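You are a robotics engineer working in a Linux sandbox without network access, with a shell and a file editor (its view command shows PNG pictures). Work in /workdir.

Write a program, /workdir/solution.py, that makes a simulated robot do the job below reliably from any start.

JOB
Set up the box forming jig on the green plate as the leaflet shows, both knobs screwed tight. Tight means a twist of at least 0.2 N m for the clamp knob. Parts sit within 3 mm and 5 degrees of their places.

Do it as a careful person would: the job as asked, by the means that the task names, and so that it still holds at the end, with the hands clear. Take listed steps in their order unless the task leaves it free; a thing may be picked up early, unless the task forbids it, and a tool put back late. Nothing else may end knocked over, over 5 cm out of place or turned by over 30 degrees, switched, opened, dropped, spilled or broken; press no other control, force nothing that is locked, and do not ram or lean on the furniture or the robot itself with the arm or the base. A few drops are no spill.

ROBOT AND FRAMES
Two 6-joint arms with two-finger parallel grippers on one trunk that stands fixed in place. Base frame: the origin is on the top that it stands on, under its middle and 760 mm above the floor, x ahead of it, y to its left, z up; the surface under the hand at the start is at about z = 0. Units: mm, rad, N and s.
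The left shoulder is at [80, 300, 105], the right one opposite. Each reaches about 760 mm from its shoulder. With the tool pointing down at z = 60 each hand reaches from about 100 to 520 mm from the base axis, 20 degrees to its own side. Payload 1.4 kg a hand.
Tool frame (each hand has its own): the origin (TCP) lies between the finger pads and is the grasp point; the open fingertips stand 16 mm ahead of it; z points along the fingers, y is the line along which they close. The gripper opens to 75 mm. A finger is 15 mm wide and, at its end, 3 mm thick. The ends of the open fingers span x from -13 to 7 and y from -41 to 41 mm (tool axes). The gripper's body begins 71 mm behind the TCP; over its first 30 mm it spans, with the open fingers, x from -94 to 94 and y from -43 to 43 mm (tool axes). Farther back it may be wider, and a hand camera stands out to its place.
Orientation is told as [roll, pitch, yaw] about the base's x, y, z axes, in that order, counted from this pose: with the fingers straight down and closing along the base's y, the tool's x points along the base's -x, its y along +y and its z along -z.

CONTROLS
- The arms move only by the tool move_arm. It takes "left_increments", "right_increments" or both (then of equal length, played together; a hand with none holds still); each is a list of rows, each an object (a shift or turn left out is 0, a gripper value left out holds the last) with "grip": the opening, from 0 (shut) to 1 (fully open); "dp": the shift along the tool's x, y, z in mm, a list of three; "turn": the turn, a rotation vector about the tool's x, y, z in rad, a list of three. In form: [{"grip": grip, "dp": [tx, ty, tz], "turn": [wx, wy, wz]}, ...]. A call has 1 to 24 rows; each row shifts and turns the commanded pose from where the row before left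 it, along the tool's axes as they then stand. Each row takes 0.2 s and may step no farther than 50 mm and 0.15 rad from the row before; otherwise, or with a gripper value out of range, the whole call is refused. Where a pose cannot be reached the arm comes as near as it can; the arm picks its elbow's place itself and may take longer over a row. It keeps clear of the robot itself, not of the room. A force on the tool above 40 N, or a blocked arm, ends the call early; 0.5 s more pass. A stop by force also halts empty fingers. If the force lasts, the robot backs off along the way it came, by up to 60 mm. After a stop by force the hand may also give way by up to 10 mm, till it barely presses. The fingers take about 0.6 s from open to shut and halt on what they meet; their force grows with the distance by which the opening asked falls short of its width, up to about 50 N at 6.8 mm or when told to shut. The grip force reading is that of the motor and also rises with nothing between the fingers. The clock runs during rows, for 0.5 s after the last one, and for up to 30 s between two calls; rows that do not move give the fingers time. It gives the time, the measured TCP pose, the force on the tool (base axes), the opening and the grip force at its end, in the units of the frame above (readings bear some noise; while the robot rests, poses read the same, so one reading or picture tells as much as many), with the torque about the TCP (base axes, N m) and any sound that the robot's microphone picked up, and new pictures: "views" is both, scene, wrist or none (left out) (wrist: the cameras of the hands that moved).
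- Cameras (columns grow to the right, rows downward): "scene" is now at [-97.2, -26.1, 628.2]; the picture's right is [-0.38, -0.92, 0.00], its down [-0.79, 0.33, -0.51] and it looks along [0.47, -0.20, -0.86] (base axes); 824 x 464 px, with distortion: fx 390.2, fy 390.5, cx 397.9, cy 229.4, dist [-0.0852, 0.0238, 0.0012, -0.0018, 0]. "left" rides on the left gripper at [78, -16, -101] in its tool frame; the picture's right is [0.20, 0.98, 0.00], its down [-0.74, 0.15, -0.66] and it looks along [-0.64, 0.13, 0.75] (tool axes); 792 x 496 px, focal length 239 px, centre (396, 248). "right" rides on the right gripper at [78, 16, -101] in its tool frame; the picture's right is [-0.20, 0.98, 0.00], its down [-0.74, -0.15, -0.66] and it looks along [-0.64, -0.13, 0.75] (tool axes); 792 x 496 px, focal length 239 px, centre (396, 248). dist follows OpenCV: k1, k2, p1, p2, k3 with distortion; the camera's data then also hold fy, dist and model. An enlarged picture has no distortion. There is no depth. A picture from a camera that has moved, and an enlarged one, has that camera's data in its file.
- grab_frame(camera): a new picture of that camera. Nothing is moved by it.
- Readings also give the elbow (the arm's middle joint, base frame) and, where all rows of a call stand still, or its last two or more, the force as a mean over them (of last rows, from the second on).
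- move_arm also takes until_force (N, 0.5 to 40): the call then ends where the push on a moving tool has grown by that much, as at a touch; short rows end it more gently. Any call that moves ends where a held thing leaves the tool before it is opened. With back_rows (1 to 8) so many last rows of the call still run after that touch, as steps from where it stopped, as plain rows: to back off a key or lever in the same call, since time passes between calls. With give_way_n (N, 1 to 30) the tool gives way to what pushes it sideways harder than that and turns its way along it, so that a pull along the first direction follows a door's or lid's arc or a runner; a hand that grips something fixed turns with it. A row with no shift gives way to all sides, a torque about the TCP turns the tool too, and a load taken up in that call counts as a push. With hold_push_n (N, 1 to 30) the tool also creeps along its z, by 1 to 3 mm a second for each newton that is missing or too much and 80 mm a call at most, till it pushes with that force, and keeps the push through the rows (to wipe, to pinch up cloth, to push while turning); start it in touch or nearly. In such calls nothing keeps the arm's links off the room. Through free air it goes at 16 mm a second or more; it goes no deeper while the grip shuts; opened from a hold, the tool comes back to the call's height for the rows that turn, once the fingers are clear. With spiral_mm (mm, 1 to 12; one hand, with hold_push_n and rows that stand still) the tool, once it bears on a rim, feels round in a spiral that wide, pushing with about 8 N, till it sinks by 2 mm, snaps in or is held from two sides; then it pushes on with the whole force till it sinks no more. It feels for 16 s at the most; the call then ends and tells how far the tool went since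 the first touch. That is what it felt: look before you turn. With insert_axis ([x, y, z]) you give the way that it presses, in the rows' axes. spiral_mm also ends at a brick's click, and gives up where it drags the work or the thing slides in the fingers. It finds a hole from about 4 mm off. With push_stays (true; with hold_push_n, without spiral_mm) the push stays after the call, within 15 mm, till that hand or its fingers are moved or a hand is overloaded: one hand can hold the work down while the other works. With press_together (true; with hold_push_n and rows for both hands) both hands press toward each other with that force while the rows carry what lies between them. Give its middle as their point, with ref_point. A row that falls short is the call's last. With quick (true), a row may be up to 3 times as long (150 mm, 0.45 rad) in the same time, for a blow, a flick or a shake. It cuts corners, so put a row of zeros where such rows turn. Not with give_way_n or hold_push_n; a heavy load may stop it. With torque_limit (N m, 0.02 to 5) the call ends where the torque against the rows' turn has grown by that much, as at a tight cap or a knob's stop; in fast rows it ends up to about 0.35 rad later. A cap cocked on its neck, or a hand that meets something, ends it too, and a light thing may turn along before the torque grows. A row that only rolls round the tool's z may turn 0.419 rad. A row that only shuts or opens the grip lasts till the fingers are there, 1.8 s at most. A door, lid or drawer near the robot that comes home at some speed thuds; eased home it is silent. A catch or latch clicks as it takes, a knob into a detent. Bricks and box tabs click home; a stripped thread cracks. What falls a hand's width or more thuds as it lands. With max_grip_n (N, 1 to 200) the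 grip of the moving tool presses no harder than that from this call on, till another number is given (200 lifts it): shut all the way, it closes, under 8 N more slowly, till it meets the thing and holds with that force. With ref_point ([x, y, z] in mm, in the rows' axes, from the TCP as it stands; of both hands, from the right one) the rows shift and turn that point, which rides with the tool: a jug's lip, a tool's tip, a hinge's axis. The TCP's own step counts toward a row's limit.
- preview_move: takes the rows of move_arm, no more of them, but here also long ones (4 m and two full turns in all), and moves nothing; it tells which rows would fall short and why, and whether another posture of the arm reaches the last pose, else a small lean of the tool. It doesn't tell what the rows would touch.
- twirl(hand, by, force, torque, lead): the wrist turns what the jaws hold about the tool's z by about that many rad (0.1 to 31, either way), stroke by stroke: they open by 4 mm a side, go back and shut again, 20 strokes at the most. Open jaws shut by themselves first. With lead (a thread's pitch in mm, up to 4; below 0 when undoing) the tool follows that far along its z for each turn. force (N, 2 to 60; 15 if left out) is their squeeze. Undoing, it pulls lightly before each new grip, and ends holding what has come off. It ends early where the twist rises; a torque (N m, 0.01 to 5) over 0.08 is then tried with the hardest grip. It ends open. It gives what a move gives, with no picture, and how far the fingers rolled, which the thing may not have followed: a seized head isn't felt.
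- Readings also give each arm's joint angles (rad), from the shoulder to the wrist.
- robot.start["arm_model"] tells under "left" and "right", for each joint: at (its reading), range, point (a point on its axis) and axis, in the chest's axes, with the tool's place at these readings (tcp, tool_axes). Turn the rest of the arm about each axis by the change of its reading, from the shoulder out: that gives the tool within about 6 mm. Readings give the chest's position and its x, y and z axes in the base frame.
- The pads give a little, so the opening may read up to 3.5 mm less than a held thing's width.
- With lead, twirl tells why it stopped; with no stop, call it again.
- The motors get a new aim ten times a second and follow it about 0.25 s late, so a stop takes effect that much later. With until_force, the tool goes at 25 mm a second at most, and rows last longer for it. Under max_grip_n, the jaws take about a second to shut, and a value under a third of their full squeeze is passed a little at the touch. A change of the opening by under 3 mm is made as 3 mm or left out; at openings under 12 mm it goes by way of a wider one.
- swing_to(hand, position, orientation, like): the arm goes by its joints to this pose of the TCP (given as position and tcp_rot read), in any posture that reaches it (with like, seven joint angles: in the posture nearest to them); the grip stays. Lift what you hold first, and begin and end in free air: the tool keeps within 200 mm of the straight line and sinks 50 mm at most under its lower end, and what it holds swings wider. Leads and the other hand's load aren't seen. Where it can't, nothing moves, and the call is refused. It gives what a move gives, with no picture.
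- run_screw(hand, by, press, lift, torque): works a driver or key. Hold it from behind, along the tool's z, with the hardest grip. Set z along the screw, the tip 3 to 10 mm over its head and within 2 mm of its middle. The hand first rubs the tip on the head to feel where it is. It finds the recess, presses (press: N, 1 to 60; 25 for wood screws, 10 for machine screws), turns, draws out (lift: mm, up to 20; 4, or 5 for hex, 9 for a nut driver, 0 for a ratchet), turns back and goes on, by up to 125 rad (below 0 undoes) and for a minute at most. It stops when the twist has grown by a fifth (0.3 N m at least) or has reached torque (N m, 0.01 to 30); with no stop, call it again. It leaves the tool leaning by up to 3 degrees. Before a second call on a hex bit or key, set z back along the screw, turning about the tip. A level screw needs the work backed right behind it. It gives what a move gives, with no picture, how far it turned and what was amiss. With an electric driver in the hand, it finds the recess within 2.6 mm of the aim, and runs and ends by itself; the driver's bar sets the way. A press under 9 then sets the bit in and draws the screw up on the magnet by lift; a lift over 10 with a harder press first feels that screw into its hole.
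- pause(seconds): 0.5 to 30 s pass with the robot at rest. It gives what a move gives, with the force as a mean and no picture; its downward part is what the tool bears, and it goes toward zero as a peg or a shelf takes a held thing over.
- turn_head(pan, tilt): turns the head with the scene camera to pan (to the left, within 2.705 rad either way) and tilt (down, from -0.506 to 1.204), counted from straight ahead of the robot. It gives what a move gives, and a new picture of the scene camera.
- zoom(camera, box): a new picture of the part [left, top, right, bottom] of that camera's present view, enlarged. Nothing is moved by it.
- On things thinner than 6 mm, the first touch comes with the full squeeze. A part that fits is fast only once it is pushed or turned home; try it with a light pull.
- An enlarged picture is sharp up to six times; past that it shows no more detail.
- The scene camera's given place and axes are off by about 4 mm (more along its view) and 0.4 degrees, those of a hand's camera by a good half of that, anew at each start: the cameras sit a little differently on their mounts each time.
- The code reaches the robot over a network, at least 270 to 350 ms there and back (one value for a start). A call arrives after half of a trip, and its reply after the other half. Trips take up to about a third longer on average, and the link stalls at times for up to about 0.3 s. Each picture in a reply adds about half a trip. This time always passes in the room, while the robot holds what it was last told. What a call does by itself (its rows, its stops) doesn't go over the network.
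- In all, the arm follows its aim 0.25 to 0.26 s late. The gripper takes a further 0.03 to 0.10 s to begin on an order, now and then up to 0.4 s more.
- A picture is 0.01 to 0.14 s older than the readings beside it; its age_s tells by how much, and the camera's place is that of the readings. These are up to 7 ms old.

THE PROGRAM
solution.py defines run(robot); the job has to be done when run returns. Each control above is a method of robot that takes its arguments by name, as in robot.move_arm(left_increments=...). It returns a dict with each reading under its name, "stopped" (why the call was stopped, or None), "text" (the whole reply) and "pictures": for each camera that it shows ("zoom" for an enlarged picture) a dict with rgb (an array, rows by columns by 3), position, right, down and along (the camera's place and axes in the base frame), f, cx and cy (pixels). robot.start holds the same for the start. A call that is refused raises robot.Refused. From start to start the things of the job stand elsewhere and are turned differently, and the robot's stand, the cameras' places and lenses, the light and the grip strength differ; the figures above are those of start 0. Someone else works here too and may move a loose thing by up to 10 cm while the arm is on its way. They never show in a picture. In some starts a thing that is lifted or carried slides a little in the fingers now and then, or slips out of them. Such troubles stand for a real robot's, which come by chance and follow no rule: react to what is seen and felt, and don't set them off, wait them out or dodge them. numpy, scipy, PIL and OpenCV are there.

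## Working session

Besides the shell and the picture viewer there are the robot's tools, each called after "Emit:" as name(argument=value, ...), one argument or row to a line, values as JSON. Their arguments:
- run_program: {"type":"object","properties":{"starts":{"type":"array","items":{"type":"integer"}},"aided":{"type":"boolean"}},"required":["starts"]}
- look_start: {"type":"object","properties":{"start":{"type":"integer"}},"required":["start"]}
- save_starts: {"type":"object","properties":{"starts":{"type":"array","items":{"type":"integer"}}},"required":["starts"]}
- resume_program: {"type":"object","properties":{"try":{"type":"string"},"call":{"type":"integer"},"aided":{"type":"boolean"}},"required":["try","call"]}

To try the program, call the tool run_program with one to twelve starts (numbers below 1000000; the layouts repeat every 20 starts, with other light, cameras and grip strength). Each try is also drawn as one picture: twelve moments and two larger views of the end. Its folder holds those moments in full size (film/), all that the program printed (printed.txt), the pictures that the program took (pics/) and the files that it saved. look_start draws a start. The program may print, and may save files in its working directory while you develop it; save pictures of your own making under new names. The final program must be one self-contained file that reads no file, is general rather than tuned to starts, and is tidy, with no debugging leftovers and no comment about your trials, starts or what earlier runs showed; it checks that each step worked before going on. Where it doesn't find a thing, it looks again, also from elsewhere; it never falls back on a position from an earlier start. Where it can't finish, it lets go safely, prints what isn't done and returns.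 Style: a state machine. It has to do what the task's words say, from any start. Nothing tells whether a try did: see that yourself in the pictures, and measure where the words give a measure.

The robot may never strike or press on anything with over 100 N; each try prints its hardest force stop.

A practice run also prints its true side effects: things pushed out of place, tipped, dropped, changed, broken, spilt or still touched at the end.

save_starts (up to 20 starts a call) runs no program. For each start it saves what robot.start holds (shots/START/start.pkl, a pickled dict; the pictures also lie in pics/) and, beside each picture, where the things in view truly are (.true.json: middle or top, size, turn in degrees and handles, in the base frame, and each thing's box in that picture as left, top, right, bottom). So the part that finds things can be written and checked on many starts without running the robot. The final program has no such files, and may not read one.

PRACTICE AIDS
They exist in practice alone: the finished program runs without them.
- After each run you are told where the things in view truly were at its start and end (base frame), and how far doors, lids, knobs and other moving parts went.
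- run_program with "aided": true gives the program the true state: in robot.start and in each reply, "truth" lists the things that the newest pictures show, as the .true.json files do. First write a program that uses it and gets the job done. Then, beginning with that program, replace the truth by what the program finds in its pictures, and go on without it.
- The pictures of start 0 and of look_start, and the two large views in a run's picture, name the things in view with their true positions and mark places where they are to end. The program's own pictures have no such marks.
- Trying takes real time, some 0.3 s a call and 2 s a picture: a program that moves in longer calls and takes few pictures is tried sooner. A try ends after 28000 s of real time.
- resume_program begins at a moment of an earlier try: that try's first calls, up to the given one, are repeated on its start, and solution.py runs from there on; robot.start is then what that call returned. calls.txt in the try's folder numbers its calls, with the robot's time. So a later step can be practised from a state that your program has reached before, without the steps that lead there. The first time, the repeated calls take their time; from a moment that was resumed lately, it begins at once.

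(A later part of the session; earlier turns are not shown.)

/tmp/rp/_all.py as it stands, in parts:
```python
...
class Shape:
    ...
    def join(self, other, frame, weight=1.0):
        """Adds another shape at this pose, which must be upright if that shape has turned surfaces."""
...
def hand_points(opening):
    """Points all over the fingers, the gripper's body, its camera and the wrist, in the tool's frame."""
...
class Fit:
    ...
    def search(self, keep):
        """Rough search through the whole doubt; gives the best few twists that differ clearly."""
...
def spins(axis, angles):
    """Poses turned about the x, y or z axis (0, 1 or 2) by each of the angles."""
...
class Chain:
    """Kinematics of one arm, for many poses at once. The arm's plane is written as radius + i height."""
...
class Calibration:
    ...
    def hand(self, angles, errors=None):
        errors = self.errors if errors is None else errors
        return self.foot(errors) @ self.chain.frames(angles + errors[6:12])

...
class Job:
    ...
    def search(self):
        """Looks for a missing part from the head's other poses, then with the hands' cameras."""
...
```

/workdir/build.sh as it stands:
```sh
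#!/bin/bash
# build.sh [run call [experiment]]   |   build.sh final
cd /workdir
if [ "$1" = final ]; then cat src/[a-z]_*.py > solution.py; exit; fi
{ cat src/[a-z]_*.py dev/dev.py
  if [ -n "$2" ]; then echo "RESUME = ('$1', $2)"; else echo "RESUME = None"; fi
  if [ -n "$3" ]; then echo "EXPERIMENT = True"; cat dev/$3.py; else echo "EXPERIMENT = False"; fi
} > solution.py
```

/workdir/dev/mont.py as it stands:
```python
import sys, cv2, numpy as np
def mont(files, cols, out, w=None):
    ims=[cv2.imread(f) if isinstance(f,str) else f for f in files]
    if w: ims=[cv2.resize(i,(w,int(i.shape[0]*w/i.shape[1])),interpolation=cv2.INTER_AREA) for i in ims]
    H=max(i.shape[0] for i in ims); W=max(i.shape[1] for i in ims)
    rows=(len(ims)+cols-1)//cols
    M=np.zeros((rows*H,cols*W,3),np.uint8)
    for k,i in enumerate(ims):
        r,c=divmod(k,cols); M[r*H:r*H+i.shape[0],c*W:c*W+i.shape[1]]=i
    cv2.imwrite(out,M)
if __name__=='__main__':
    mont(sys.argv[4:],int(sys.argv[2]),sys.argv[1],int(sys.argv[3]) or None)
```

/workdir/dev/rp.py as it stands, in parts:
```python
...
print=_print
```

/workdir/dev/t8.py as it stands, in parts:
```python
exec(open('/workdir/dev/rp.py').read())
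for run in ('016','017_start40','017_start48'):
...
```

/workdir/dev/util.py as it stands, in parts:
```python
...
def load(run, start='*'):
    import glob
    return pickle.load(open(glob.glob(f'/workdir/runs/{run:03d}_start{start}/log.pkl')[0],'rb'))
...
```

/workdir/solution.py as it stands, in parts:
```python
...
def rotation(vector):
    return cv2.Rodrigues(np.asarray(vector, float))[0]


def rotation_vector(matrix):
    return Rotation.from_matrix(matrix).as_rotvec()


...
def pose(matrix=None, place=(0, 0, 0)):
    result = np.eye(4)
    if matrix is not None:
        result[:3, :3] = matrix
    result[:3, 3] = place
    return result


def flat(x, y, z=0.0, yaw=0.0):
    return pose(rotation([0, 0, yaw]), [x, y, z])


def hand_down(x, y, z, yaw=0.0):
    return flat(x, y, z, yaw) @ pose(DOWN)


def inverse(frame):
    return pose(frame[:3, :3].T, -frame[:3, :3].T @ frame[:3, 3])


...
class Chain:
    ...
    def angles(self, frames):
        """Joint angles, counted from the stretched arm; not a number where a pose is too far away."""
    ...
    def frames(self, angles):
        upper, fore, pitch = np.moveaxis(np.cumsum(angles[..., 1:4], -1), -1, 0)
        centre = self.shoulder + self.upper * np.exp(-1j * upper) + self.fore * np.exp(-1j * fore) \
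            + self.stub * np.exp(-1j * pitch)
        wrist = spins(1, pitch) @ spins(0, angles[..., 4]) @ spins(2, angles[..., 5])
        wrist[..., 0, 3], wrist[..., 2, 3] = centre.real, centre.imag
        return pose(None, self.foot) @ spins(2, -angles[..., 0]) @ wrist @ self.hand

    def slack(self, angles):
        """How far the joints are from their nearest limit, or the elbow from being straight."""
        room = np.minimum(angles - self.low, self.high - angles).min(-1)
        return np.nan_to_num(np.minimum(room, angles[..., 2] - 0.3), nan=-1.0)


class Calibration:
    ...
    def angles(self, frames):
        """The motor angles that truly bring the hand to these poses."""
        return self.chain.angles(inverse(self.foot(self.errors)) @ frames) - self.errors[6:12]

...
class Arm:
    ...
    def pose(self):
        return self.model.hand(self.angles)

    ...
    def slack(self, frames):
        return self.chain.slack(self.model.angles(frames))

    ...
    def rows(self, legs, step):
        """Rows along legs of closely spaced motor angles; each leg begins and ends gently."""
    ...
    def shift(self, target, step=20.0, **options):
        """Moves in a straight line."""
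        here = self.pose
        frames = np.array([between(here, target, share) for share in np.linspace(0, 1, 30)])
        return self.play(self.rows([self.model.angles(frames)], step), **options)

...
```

View /workdir/out/a.png

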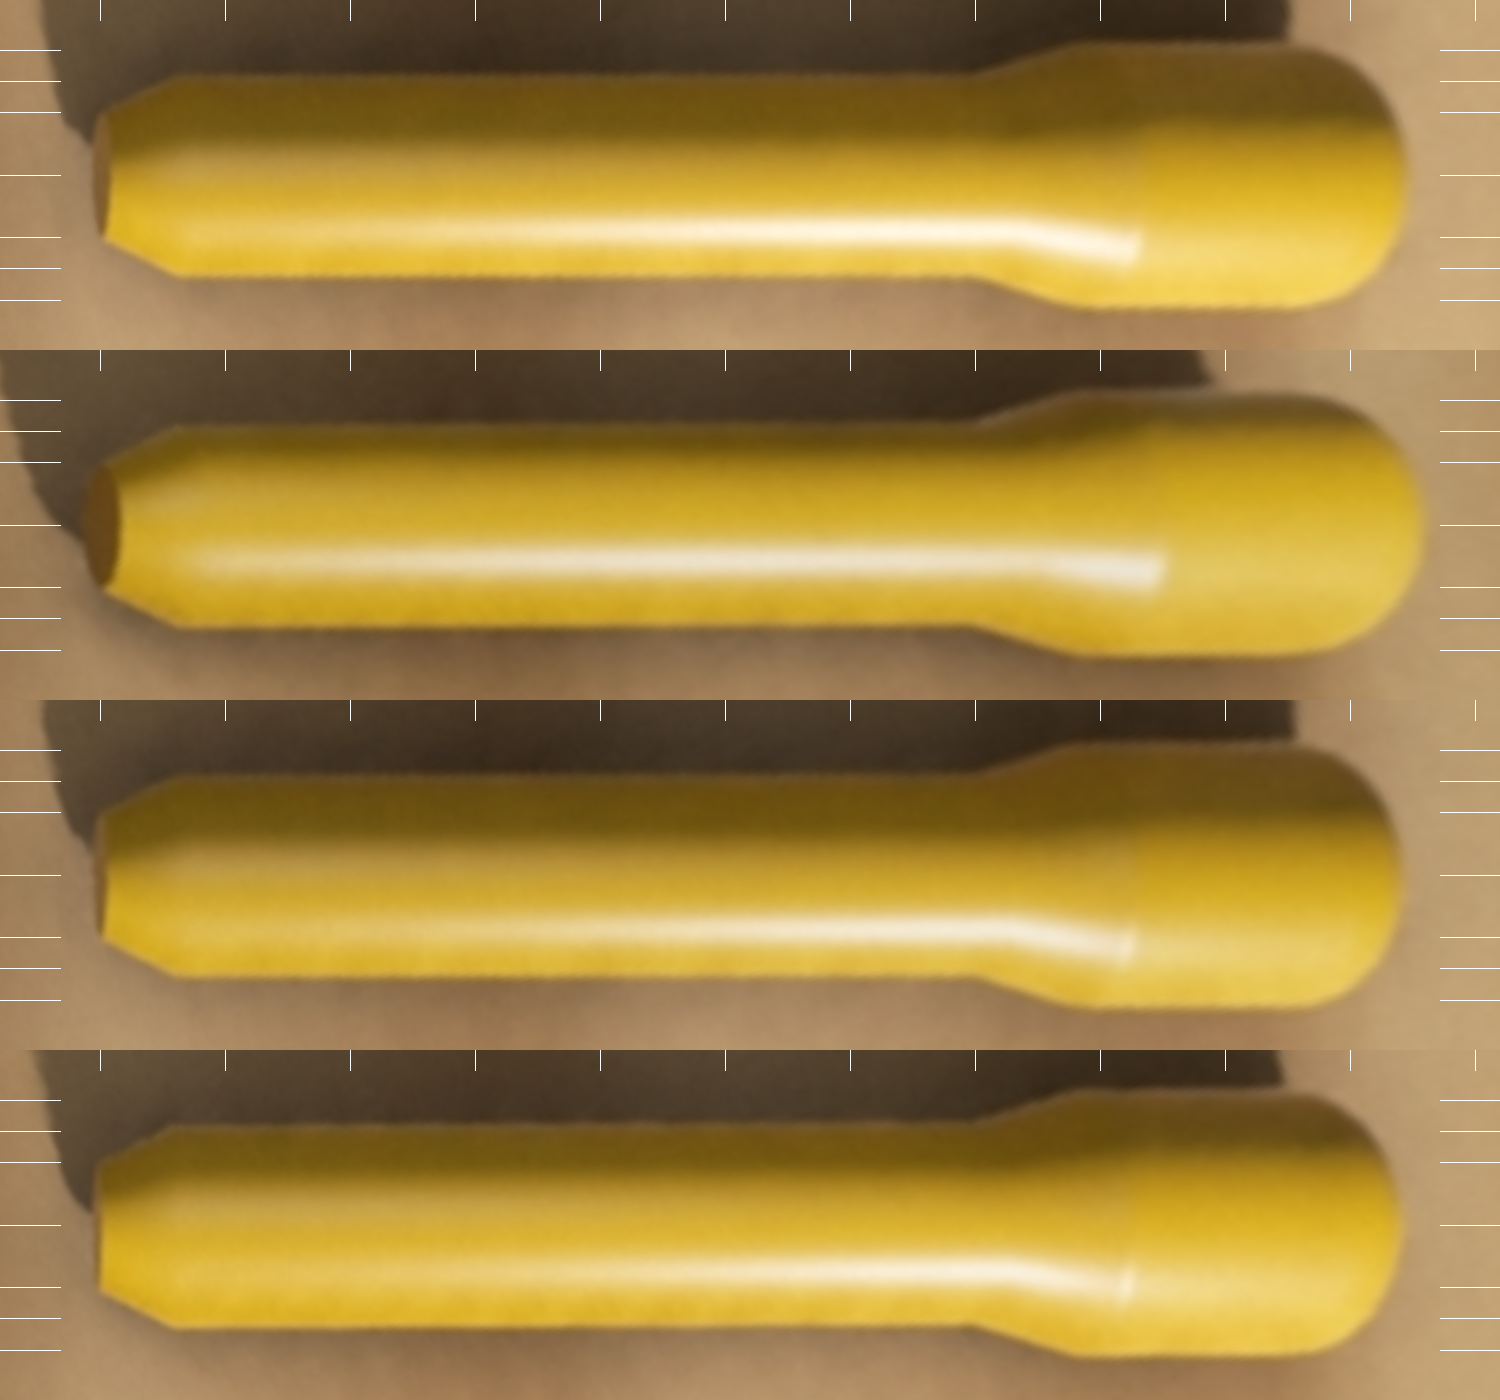

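```bash
cd /workdir && cat > dev/exp6.py <<'E'
def experiment(job):
    R = job.robot; arm = job.arms[1]; rng = np.random.default_rng(0); out = []
    arm.shift(hand_down(290, -300, 110))
    here = arm.chain.frames(arm.angles)
    while len(out) < 900:
        r, b, z = rng.uniform(70, 330), rng.uniform(-1.2, 1.7), rng.uniform(10, 190)
        lean, d = rng.uniform(0, 1.0), rng.uniform(-np.pi, np.pi)
        T = flat(*arm.chain.foot, b) @ pose(rotation([lean * np.cos(d), lean * np.sin(d), 0]), [r, 0, z]) @ hand_down(0, 0, 0, rng.uniform(-2.2, 2.2))
        a = arm.chain.angles(T)
        if arm.chain.slack(a) < 0.04: continue
        mid = arm.chain.frames((a + arm.angles) / 2); rows = []
        for p, q in ((here, mid), (mid, T)):
            m = inverse(p) @ q; rows.append({'dp': m[:3, 3].tolist(), 'turn': rotation_vector(m[:3, :3]).tolist()})
        try: t = R.r.preview_move(right_increments=rows)['text']
        except R.Refused as e: t = 'REFUSED ' + str(e)
        out.append((T, a, t))
    pickle.dump(out, open('prev.pkl', 'wb'))
E
./build.sh "" "" exp6; tail -22 solution.py | head -4
```

```text
    R.job = job
    try: (experiment if EXPERIMENT else Job.run)(job)
    finally: say('end t=%.0f calls %d' % (R.last['t'], R.n))
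RESUME = None
```

Emit:
run_program(
  starts=[44],
)

```text
start 44: the program ran to its end; ended at 320 s after 901 calls; force stops 0; side effects: none; picture: runs/019_start44/film.png
truly, at the start (base frame, mm): jig plate middle [246.0, -69.0, 19.0], turned 9.0 degrees; corner block middle [208.0, 248.0, 23.0], turned -126.0 degrees; corner block middle [180.0, 137.0, 21.0], turned -107.0 degrees; corner block middle [286.0, 240.0, 23.0], turned -151.0 degrees; corner block middle [263.0, 134.0, 23.0], turned -5.0 degrees; side fence middle [344.0, 185.0, 20.0], turned -90.0 degrees; side fence middle [397.0, 185.0, 20.0], turned -90.0 degrees; former block middle [394.0, -303.0, 33.0], turned -19.0 degrees; creasing stick middle [213.0, -347.0, 59.0], turned -90.0 degrees; clamp knob middle [213.0, -241.0, 19.0], turned -90.0 degrees; clamp knob middle [239.0, -287.0, 19.0], turned 167.0 degrees; front wall middle [392.0, 358.0, 20.0], turned to 13.0 degrees (shut 90.0, open 0.0); far front hook tab middle [405.0, 350.0, 12.0], turned to -0.0 degrees (shut 90.0, open 0.0); far front hook tab middle [476.0, 292.0, 26.0], turned to 20.0 degrees (shut 90.0, open 0.0); near lid corner tab middle [393.0, 349.0, 3.0], turned to 0.0 degrees (shut 90.0, open 0.0); near lid corner tab middle [384.0, 345.0, 2.0], turned to 0.0 degrees (shut 90.0, open 0.0)
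truly, at the end (base frame, mm): jig plate middle [246.0, -69.0, 19.0], turned 9.0 degrees; corner block middle [208.0, 248.0, 23.0], turned -126.0 degrees; corner block middle [180.0, 137.0, 21.0], turned -107.0 degrees; corner block middle [286.0, 240.0, 23.0], turned -151.0 degrees; corner block middle [263.0, 134.0, 23.0], turned -5.0 degrees; side fence middle [344.0, 185.0, 20.0], turned -90.0 degrees; side fence middle [397.0, 185.0, 20.0], turned -90.0 degrees; former block middle [394.0, -303.0, 33.0], turned -19.0 degrees; creasing stick middle [213.0, -347.0, 59.0], turned -90.0 degrees; clamp knob middle [213.0, -241.0, 19.0], turned -90.0 degrees; clamp knob middle [239.0, -287.0, 19.0], turned 167.0 degrees; front wall middle [392.0, 358.0, 20.0], turned to 13.0 degrees (shut 90.0, open 0.0); jig former board middle [310.0, -295.0, 14.0], turned -90.0 degrees; far front hook tab middle [405.0, 350.0, 12.0], turned to -0.0 degrees (shut 90.0, open 0.0); far front hook tab middle [476.0, 292.0, 26.0], turned to 20.0 degrees (shut 90.0, open 0.0); near lid corner tab middle [393.0, 349.0, 3.0], turned to 0.0 degrees (shut 90.0, open 0.0)
truly, parts that move: front wall turns from 90 (shut) to 0 (open) degrees: 13 at the start, 13 to 13 on the way, 13 at the end; far front hook tab turns from 90 (shut) to 0 (open) degrees: -0 at the start, -0 to -0 on the way, -0 at the end; far front hook tab turns from 90 (shut) to 0 (open) degrees: 20 at the start, 20 to 20 on the way, 20 at the end; near lid corner tab turns from 90 (shut) to 0 (open) degrees: 0 at the start, 0 to 0 on the way, 0 at the end; near lid corner tab turns from 90 (shut) to 0 (open) degrees: 0 at the start, 0 to 0 on the way, 0 at the end; near lid corner tab turns from 90 (shut) to 0 (open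) degrees: 0 at the start, 0 to 0 on the way, 0 at the end
```

```bash
cd /workdir && cat > /tmp/a.py <<'E'
exec(open('/workdir/dev/rp.py').read())
import collections
D=pickle.load(open('/workdir/runs/019_start44/prev.pkl','rb'))
c=collections.Counter(re.sub(r'[-\d.]+','N',t)[:330] for _,_,t in D)
for k,v in c.most_common(8): print(v,k)
E
python3 /tmp/a.py
```

```text
705 every row is in reach
107 right hand would fall short: row N (row N: the arm would meet the robot's body; short by N mm and N rad; no clear posture reaches the last pose from here; it does with the tool turned by [N, N, N] rad about the base axes)
80 right hand would fall short: row N (row N: the arm would meet the robot's body; short by N mm and N rad; no clear posture reaches the last pose from here)
5 right hand would fall short: row N, N (row N: the arm would meet the robot's body; short by N mm and N rad; no clear posture reaches the last pose from here)
3 right hand would fall short: row N (row N: the arm would meet the robot's body; short by N mm and N rad; another posture of the arm reaches the last pose)
```

```bash
cd /workdir && cat > /tmp/a.py <<'E'
exec(open('/workdir/dev/rp.py').read())
from scipy.optimize import minimize, differential_evolution
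D=pickle.load(open('/workdir/runs/019_start44/prev.pkl','rb'))
st=pickle.load(open('/workdir/shots/4/start.pkl','rb')); ch=Chain(st,'right'); print(ch.foot,ch.shoulder,ch.upper,ch.fore,ch.stub,ch.hand.round(1))
T=np.array([d[0] for d in D]); A=np.array([d[1] for d in D]); bad=np.array(['short' in d[2] for d in D])
short=np.array([float(re.search(r'short by ([\d.]+)',d[2]).group(1)) if 'short' in d[2] else 0 for d in D])
L=spins(2,A[:,0])@pose(None,-ch.foot)@T   # in the arm's plane
def seg(P,a,b):
    w=b-a; s=np.clip(((P-a[:,None])*w[:,None]).sum(-1)/(w*w).sum(-1)[:,None],0,1)
    return np.linalg.norm(P-a[:,None]-s[...,None]*w[:,None],axis=-1)
v=lambda c: np.stack([c.real,0*c.real,c.imag],-1)
sh=np.full(len(A),ch.shoulder); el=sh+ch.upper*np.exp(-1j*A[:,1])
def pts(p): return np.einsum('nij,kj->nki',L[:,:3,:3],np.array(p,float))+L[:,None,:3,3]
def clear(p):
    P=pts([[p[0],0,p[1]],[p[2],0,p[3]],[p[4],0,p[5]]]); r=np.array(p[6:9])
    d1=(seg(P,v(sh),v(el))-r).min(1); d2=(seg(P,v(sh*0),v(sh))-r-p[9]).min(1)
    W=P@np.swapaxes(spins(2,-A[:,0])[:,:3,:3],1,2)+ch.foot
    return np.minimum(d1,d2)
def loss(p):
    c=clear(p); return np.logaddexp(0,np.where(bad,c,-c)/4).sum()
r=differential_evolution(loss,[(40,130),(-160,-50),(-90,0),(-160,-50),(-30,30),(-60,20),(20,130),(20,130),(10,100),(-30,40)],seed=0,maxiter=150,popsize=12,tol=1e-4)
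print(r.x,r.fun); c=clear(r.x)
print('missed',np.sort(c[bad])[-25:]); print('false',np.sort(c[~bad])[:25])
for i in np.flatnonzero(bad&(c>10)): print(T[i,:3,3],A[i].round(2),c[i].round(),short[i], T[i,:3,0].round(1))
E
python3 /tmp/a.py 2>&1 | cut -c1-220 | head -50
```

```text
[  60.2 -300.     0. ] (20.00090705235592+104.9j) 263.9917037881041 252.22721397600083 (0.056865615954956095-73.92042658571349j) [[  -1.     0.    -0.   -44. ]
 [   0.     1.     0.     0.2]
 [   0.     0.    -1.  -166.3]
 [   0.     0.     0.     1. ]]
[  42.8 -160.   -86.6 -113.   -11.9  -31.4  115.1  130.   100.     0. ] 772.4342193234193
missed [ 30.6  33.7  46.9  53.7  54.2  55.7  61.3  69.5  70.1  73.9  74.7  76.7  76.8  76.9  81.6  86.8  97.6 100.8 114.2 117.1 127.8 130.1 133.  139.5 140.9]
false [-60.2 -43.1 -42.8 -37.3 -32.4 -30.  -29.7 -29.5 -29.  -28.8 -26.2 -25.2 -21.3 -16.4 -15.1 -15.  -11.   -9.2  -9.1  -7.7  -7.4  -6.2  -6.2  -5.8  -5.3]
[48.6 10.9 12.6] [-2.1 -0.9  1.6 -0.1 -0.7  1.3] 130.0 143.0 [0.6 0.5 0.6]
[ 116.5 -197.    58.9] [-0.6 -1.5  2.   0.   0.1 -0.8] 18.0 4.0 [-0.9  0.3  0.4]
[94.3 26.  62.2] [-1.9 -1.4  1.9 -0.7 -0.8  1.4] 117.0 97.0 [0.7 0.  0.7]
[  65.3 -161.1   30.1] [-2.1 -1.8  2.2 -0.1 -0.7 -1.8] 23.0 37.0 [-0.7 -0.3 -0.7]
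[54.  25.6 10.5] [-1.5 -1.1  1.6 -0.3  0.  -1.1] 139.0 60.0 [-0.9 -0.3  0.1]
[ 33.2 -87.5  48.8] [-2.2 -1.6  2.1 -0.4 -0.4  0.9] 54.0 85.0 [ 0.9 -0.1  0.4]
[116.  -76.4  19.3] [-1.9 -1.5  2.1 -0.6 -0.6  0.9] 54.0 39.0 [ 0.8 -0.4  0.5]
[ 82.5 -83.1  19. ] [-1.4 -0.9  1.5  0.1  0.2  0.7] 74.0 22.0 [ 0.5 -0.8  0.4]
[  52.7 -123.2   55.3] [-1.6 -1.4  1.8 -0.   0.2  0.9] 70.0 11.0 [ 0.8 -0.6  0.1]
[  47.4 -143.3   35.2] [-1.9 -1.9  2.2 -0.3 -0.   0.8] 24.0 42.0 [ 0.9 -0.4 -0. ]
[ 25.5 -28.6  58.1] [-1.5 -1.4  1.7 -0.1  0.1 -1.5] 128.0 56.0 [-1.   0.   0.1]
[69.1 21.8 60.3] [-1.4 -1.4  1.7 -0.3 -0.  -1.8] 133.0 8.0 [-0.9  0.4  0. ]
[ 59.6 -16.7  19.1] [-1.5 -1.2  1.6 -0.3  0.1  0.1] 77.0 43.0 [ 0.1 -1.   0.1]
[ 75.6 -49.9 178.4] [-1.9 -1.7  1.6  0.1 -0.3  1.5] 114.0 15.0 [1.  0.2 0.2]
[  61.5 -181.5   35.3] [-1.6 -1.8  2.2 -0.1  0.2  1. ] 18.0 75.0 [ 0.8 -0.5 -0. ]
[  67.5 -147.8   48.1] [-1.1 -1.3  1.9 -0.   0.3 -0.4] 31.0 6.0 [-0.7 -0.4  0.6]
[  38.4 -105.6   99. ] [-2.5 -1.5  2.1 -0.1 -0.8  0.6] 29.0 116.0 [0.6 0.  0.8]
[  48.9 -117.7  117.3] [-1.9 -1.7  1.8  0.  -0.4 -0.3] 34.0 26.0 [ 0.1 -1.  -0. ]
[  69.9 -187.4   33.4] [-1.7 -1.2  1.9 -0.  -0.2 -0.3] 14.0 20.0 [-0.2 -0.8  0.6]
[  56.9 -179.    22.5] [-1.9 -1.6  2.1 -0.1  0.   1.1] 24.0 77.0 [ 1.  -0.   0.2]
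[ 97.3 -34.4 188.8] [-1.9 -1.8  1.7 -0.2 -0.6  0.8] 87.0 6.0 [ 0.8 -0.5  0.2]
[  75.7 -127.1   20.2] [-1.7 -1.3  1.9 -0.2 -0.3 -0.1] 29.0 38.0 [ 0.  -0.9  0.4]
[ 44.8 -60.8  83. ] [-1.7 -1.3  1.5  0.1 -0.3 -0.8] 82.0 26.0 [-0.6 -0.8  0. ]
[108.3  18.5 130.6] [-1.9 -1.7  2.  -0.8 -0.8  0.6] 77.0 20.0 [ 0.7 -0.8 -0.1]
[ 58.7 -24.9  47.2] [-1.3 -1.5  1.9 -0.6  0.3 -0.3] 61.0 34.0 [-0.5 -0.8 -0.1]
[ 117.  -165.    16.9] [-1.3 -1.9  2.3 -0.4  0.2  1.2] 30.0 21.0 [ 0.7 -0.7 -0.2]
[118.6  22.4  24.6] [-1.5 -1.2  1.5 -0.3 -0.   1.1] 141.0 35.0 [ 0.9 -0.4  0.1]
[117.7  -5.6 127.6] [-1.8 -1.7  1.9 -0.6 -0.6  0.6] 75.0 20.0 [ 0.6 -0.8 -0. ]
[77.9  3.8 24.3] [-1.1 -1.1  1.6 -0.3  0.8 -0. ] 77.0 16.0 [-0.4 -0.9  0.2]
[69.2 -1.1 23.7] [-1.6 -1.6  2.  -0.8  0.   0.9] 98.0 69.0 [ 0.8 -0.5 -0.2]
[ 58.3 -53.6  38.5] [-1.5 -1.2  1.6 -0.1 -0.1 -0.9] 101.0 25.0 [-0.8 -0.5  0.1]
[  84.5 -134.    25.8] [-1.9 -1.8  2.2 -0.3 -0.2  1.5] 26.0 34.0 [0.9 0.3 0.2]
[108.3 -14.1  78. ] [-1.6 -2.1  2.4 -0.9 -0.5 -2. ] 47.0 26.0 [-0.8  0.6 -0.1]
[ 66.3 -75.   32.3] [-1.6 -1.6  2.  -0.4  0.   0.6] 56.0 30.0 [ 0.6 -0.8 -0. ]
[ 25.9   7.2 109.1] [-1.7 -1.9  2.1 -0.9  0.   0.6] 70.0 64.0 [ 0.6 -0.5 -0.6]
```

```bash
cd /workdir && cat > /tmp/a.py <<'E'
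exec(open('/workdir/dev/rp.py').read())
from scipy.optimize import differential_evolution
D=pickle.load(open('/workdir/runs/019_start44/prev.pkl','rb'))
st=pickle.load(open('/workdir/shots/4/start.pkl','rb')); ch=Chain(st,'right')
T=np.array([d[0] for d in D]); A=np.array([d[1] for d in D]); bad=np.array(['short' in d[2] for d in D])
short=np.array([float(re.search(r'short by ([\d.]+)',d[2]).group(1)) if 'short' in d[2] else 0 for d in D])
H=hand_points(75)[::3]
W=H@np.swapaxes(T[:,:3,:3],1,2)+T[:,None,:3,3]
xmin=W[...,0].min(1); 
L=spins(2,A[:,0])@pose(None,-ch.foot)@T
v=lambda c: np.stack([c.real,0*c.real,c.imag],-1)
sh=np.full(len(A),ch.shoulder); el=sh+ch.upper*np.exp(-1j*A[:,1])
def seg(P,a,b):
    w=b-a; s=np.clip(((P-a[:,None])*w[:,None]).sum(-1)/(w*w).sum(-1)[:,None],0,1)
    return np.linalg.norm(P-a[:,None]-s[...,None]*w[:,None],axis=-1)
def pts(p): return np.einsum('nij,kj->nki',L[:,:3,:3],np.array(p,float))+L[:,None,:3,3]
P=pts([[78,0,-101],[0,0,0],[-44,0,-100]])
d=np.minimum(seg(P,v(sh),v(el)),seg(P,v(sh*0),v(sh)))
import matplotlib; matplotlib.use('Agg'); import matplotlib.pyplot as plt
f,ax=plt.subplots(1,3,figsize=(16,6))
far=(T[:,1,3]<-230)
ax[0].scatter(T[:,1,3],T[:,0,3],c=np.where(bad,'r','g'),s=8); ax[0].invert_xaxis(); ax[0].set_aspect(1)
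ax[1].scatter(d[far,0],d[far,1],c=np.where(bad[far],'r','g'),s=8); ax[1].set_xlabel('camera'); ax[1].set_ylabel('tcp')
ok=(d[:,0]>110)&(d[:,1]>90); wr=(T@inverse(ch.hand))[:,:3,3]
ax[2].scatter(np.abs(W[ok][...,:2]@[1,1j]).min(1),xmin[ok],c=np.where(bad[ok],'r','g'),s=8)
plt.tight_layout(); plt.savefig('/workdir/out/a.png')
E
python3 /tmp/a.py 2>&1 | cut -c1-220 | tail
```

```text
Traceback (most recent call last):
  File "/tmp/a.py", line 19, in <module>
    import matplotlib; matplotlib.use('Agg'); import matplotlib.pyplot as plt
    ^^^^^^^^^^^^^^^^^
ModuleNotFoundError: No module named 'matplotlib'
```

View /workdir/out/a.png

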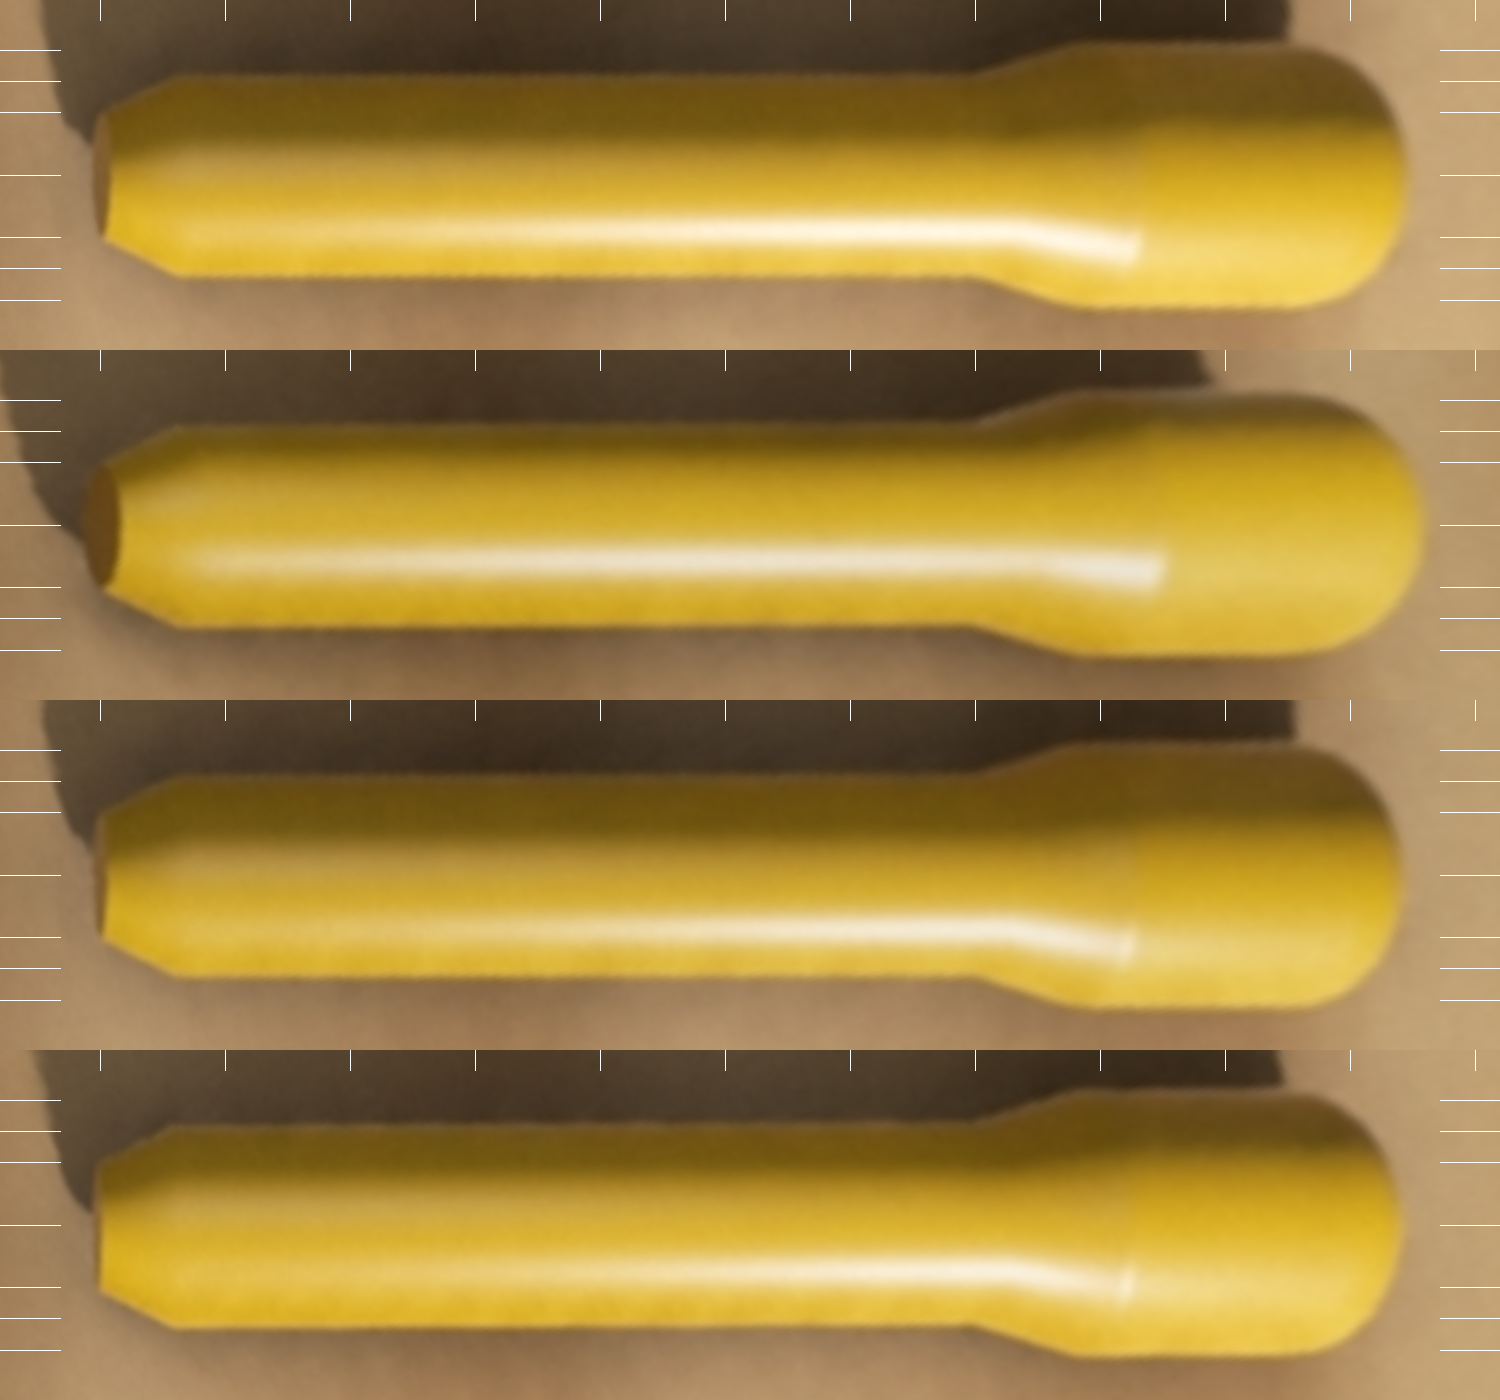

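```bash
cd /workdir && cat > /tmp/a.py <<'E'
exec(open('/workdir/dev/rp.py').read())
from scipy.optimize import differential_evolution
D=pickle.load(open('/workdir/runs/019_start44/prev.pkl','rb'))
st=pickle.load(open('/workdir/shots/4/start.pkl','rb')); ch=Chain(st,'right')
T=np.array([d[0] for d in D]); A=np.array([d[1] for d in D]); bad=np.array(['short' in d[2] for d in D])
short=np.array([float(re.search(r'short by ([\d.]+)',d[2]).group(1)) if 'short' in d[2] else 0 for d in D])
v=lambda c: (spins(2,-A[:,0])[:,:3,:3]@np.stack([c.real,0*c.real,c.imag],-1)[...,None])[...,0]+ch.foot
sh=np.full(len(A),ch.shoulder); el=sh+ch.upper*np.exp(-1j*A[:,1]); en=el+ch.fore*np.exp(-1j*(A[:,1]+A[:,2]))
def seg(P,a,b):
    a=np.broadcast_to(a,(len(P),3)); w=b-a; s=np.clip(((P-a[:,None])*w[:,None]).sum(-1)/(w*w).sum(-1)[:,None],0,1)
    return np.linalg.norm(P-a[:,None]-s[...,None]*w[:,None],axis=-1)
def pts(p): return np.einsum('nij,kj->nki',T[:,:3,:3],np.array(p,float))+T[:,None,:3,3]
G={'cam':pts([[78,0,-101]]),'tcp':pts([[0,0,0]]),'body':pts([[-44,0,-100],[-44,0,-166]]),'fore':np.stack([v(el)*(1-s)+v(en)*s for s in np.linspace(0,1,6)],1)}
O={'upper':(v(sh),v(el)),'foot':(v(sh*0),v(sh)),'pole':(np.zeros(3),np.array([0,0,600.])),'pole2':(np.zeros(3),np.array([-100,0,300.])),'plate':(ch.foot+[0,-70,0],ch.foot+[0,70,0])}
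F={(g,o):seg(G[g],*O[o]).min(1) for g in G for o in O if g!='fore' or o[:2]=='po'}
left=bad.copy()
for it in range(9):
    best=None
    for k,d in F.items():
        for thr in np.arange(20,260,3):
            s=(left&(d<thr)).sum()-2*((~bad)&(d<thr)).sum()
            if best is None or s>best[0]: best=(s,k,thr)
    s,k,thr=best; d=F[k]; print(k,thr,'catches',(left&(d<thr)).sum(),'false',((~bad)&(d<thr)).sum()); left&=d>=thr
print(left.sum())
for i in np.flatnonzero(left)[:25]: print(T[i,:3,3].round(),A[i].round(2),short[i],{'-'.join(k):int(F[k][i]) for k in [('cam','upper'),('cam','foot'),('cam','pole'),('tcp','plate'),('body','pole'),('body','upper')]})
E
python3 /tmp/a.py 2>&1 | cut -c1-220 | tail -40
```

```text
('body', 'upper') 122 catches 91 false 8
('cam', 'upper') 59 catches 36 false 3
('body', 'pole2') 104 catches 15 false 2
('cam', 'pole2') 71 catches 4 false 0
('body', 'plate') 155 catches 8 false 2
('tcp', 'upper') 74 catches 3 false 0
('cam', 'plate') 83 catches 2 false 0
('tcp', 'pole2') 65 catches 1 false 0
('tcp', 'plate') 56 catches 1 false 0
34
[  65. -178.   76.] [-1.8 -2.1  2.2  0.   0.1  1.6] 15.0 {'cam-upper': 171, 'cam-foot': 171, 'cam-pole': 210, 'tcp-plate': 91, 'body-pole': 180, 'body-upper': 125}
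[  82. -129.  111.] [-1.7 -2.3  2.1 -0.3 -0.3 -0.1] 42.0 {'cam-upper': 60, 'cam-foot': 63, 'cam-pole': 252, 'tcp-plate': 151, 'body-pole': 149, 'body-upper': 180}
[ 117. -197.   59.] [-0.6 -1.5  2.   0.   0.1 -0.8] 4.0 {'cam-upper': 135, 'cam-foot': 156, 'cam-pole': 181, 'tcp-plate': 87, 'body-pole': 277, 'body-upper': 159}
[  65. -161.   30.] [-2.1 -1.8  2.2 -0.1 -0.7 -1.8] 37.0 {'cam-upper': 149, 'cam-foot': 146, 'cam-pole': 201, 'tcp-plate': 75, 'body-pole': 154, 'body-upper': 135}
[ 105. -388.  105.] [ 1.5 -1.9  2.   0.1  0.1 -0.5] 8.0 {'cam-upper': 94, 'cam-foot': 137, 'cam-pole': 367, 'tcp-plate': 115, 'body-pole': 458, 'body-upper': 153}
[ 139. -200.   43.] [-1.  -1.8  2.2 -0.2  0.1  0.7] 5.0 {'cam-upper': 91, 'cam-foot': 94, 'cam-pole': 317, 'tcp-plate': 94, 'body-pole': 216, 'body-upper': 156}
[ 147. -341.   28.] [-0.3 -1.6  2.2  0.  -0.7 -1.6] 12.0 {'cam-upper': 110, 'cam-foot': 102, 'cam-pole': 254, 'tcp-plate': 91, 'body-pole': 332, 'body-upper': 122}
[ 133. -301.   51.] [-0.5 -1.6  2.2  0.  -0.1  0.6] 16.0 {'cam-upper': 85, 'cam-foot': 109, 'cam-pole': 366, 'tcp-plate': 88, 'body-pole': 307, 'body-upper': 130}
[ 159. -275.   94.] [-0.  -2.5  2.2 -0.   0.4  1. ] 7.0 {'cam-upper': 88, 'cam-foot': 89, 'cam-pole': 386, 'tcp-plate': 135, 'body-pole': 315, 'body-upper': 125}
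[ 126. -237.   60.] [-1.2 -1.3  2.   0.1 -0.4 -0.5] 13.0 {'cam-upper': 62, 'cam-foot': 96, 'cam-pole': 214, 'tcp-plate': 88, 'body-pole': 162, 'body-upper': 157}
[ 197. -366.   81.] [ 0.5 -2.1  2.1 -0.2  0.1  0.3] 8.0 {'cam-upper': 67, 'cam-foot': 74, 'cam-pole': 366, 'tcp-plate': 158, 'body-pole': 428, 'body-upper': 174}
[ 232. -324.   53.] [-0.5 -2.2  2.5 -0.6 -0.6  0.3] 26.0 {'cam-upper': 73, 'cam-foot': 73, 'cam-pole': 365, 'tcp-plate': 180, 'body-pole': 289, 'body-upper': 136}
[ 168. -380.   90.] [-0.1 -1.7  2.1  0.  -0.6  0. ] 10.0 {'cam-upper': 63, 'cam-foot': 111, 'cam-pole': 353, 'tcp-plate': 141, 'body-pole': 371, 'body-upper': 158}
[ 187. -372.  143.] [-0.5 -2.4  2.2 -0.  -0.9 -0. ] 27.0 {'cam-upper': 59, 'cam-foot': 104, 'cam-pole': 357, 'tcp-plate': 191, 'body-pole': 288, 'body-upper': 145}
[ 131. -419.   41.] [ 1.1 -2.2  2.3 -0.4 -0.1 -0.7] 4.0 {'cam-upper': 79, 'cam-foot': 79, 'cam-pole': 352, 'tcp-plate': 95, 'body-pole': 438, 'body-upper': 137}
[ 232. -236.  113.] [ 0.2 -2.3  2.2 -0.4  0.8  0.7] 12.0 {'cam-upper': 65, 'cam-foot': 65, 'cam-pole': 352, 'tcp-plate': 205, 'body-pole': 358, 'body-upper': 173}
[ 82. -83.  19.] [-1.4 -0.9  1.5  0.1  0.2  0.7] 22.0 {'cam-upper': 163, 'cam-foot': 213, 'cam-pole': 179, 'tcp-plate': 149, 'body-pole': 95, 'body-upper': 247}
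[ 200. -325.   15.] [ 0.3 -1.6  2.1 -0.3  0.2  0.3] 10.0 {'cam-upper': 66, 'cam-foot': 67, 'cam-pole': 368, 'tcp-plate': 140, 'body-pole': 434, 'body-upper': 180}
[  47. -143.   35.] [-1.9 -1.9  2.2 -0.3 -0.   0.8] 42.0 {'cam-upper': 124, 'cam-foot': 124, 'cam-pole': 214, 'tcp-plate': 94, 'body-pole': 130, 'body-upper': 161}
[ 76. -50. 178.] [-1.9 -1.7  1.6  0.1 -0.3  1.5] 15.0 {'cam-upper': 264, 'cam-foot': 308, 'cam-pole': 135, 'tcp-plate': 253, 'body-pole': 68, 'body-upper': 238}
[  61. -182.   35.] [-1.6 -1.8  2.2 -0.1  0.2  1. ] 75.0 {'cam-upper': 121, 'cam-foot': 121, 'cam-pole': 247, 'tcp-plate': 60, 'body-pole': 129, 'body-upper': 150}
[  68. -148.   48.] [-1.1 -1.3  1.9 -0.   0.3 -0.4] 6.0 {'cam-upper': 116, 'cam-foot': 151, 'cam-pole': 161, 'tcp-plate': 95, 'body-pole': 176, 'body-upper': 194}
[  38. -106.   99.] [-2.5 -1.5  2.1 -0.1 -0.8  0.6] 116.0 {'cam-upper': 140, 'cam-foot': 188, 'cam-pole': 141, 'tcp-plate': 160, 'body-pole': 157, 'body-upper': 174}
[ 97. -34. 189.] [-1.9 -1.8  1.7 -0.2 -0.6  0.8] 6.0 {'cam-upper': 204, 'cam-foot': 249, 'cam-pole': 165, 'tcp-plate': 274, 'body-pole': 54, 'body-upper': 255}
[ 59. -25.  47.] [-1.3 -1.5  1.9 -0.6  0.3 -0.3] 34.0 {'cam-upper': 164, 'cam-foot': 168, 'cam-pole': 124, 'tcp-plate': 210, 'body-pole': 111, 'body-upper': 254}
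```

```bash
cd /workdir && python3 - <<'E'
s=open('/tmp/a.py').read()
s=s[:s.index('left=bad.copy()')]+'''
rel=T[:,0,3]>125
print(rel.sum(),(bad&rel).sum())
for name,terms in {'a':[(('cam','upper'),55),(('body','upper'),115)],'b':[(('cam','upper'),55),(('body','upper'),115),(('cam','pole2'),65),(('body','pole2'),100)],'c':[(('cam','upper'),55),(('body','upper'),115),(('tcp','upper'),75)]}.items():
    c=np.min([F[k]-t for k,t in terms],0)
    print(name,[(lo,int((rel&bad&(c>lo)&(c<=hi)).sum()),int((rel&(c>lo)&(c<=hi)).sum())) for lo,hi in zip((-99,0,7,15,22,30,45),(0,7,15,22,30,45,999))])
'''
open('/tmp/b.py','w').write(s)
E
python3 /tmp/b.py
```

```text
714 100
a [(-99, 73, 80), (0, 6, 8), (7, 11, 26), (15, 5, 19), (22, 2, 23), (30, 2, 58), (45, 1, 500)]
b [(-99, 74, 83), (0, 6, 8), (7, 11, 26), (15, 5, 20), (22, 2, 24), (30, 2, 61), (45, 0, 492)]
c [(-99, 73, 80), (0, 8, 11), (7, 11, 28), (15, 4, 19), (22, 2, 24), (30, 1, 59), (45, 1, 493)]
```

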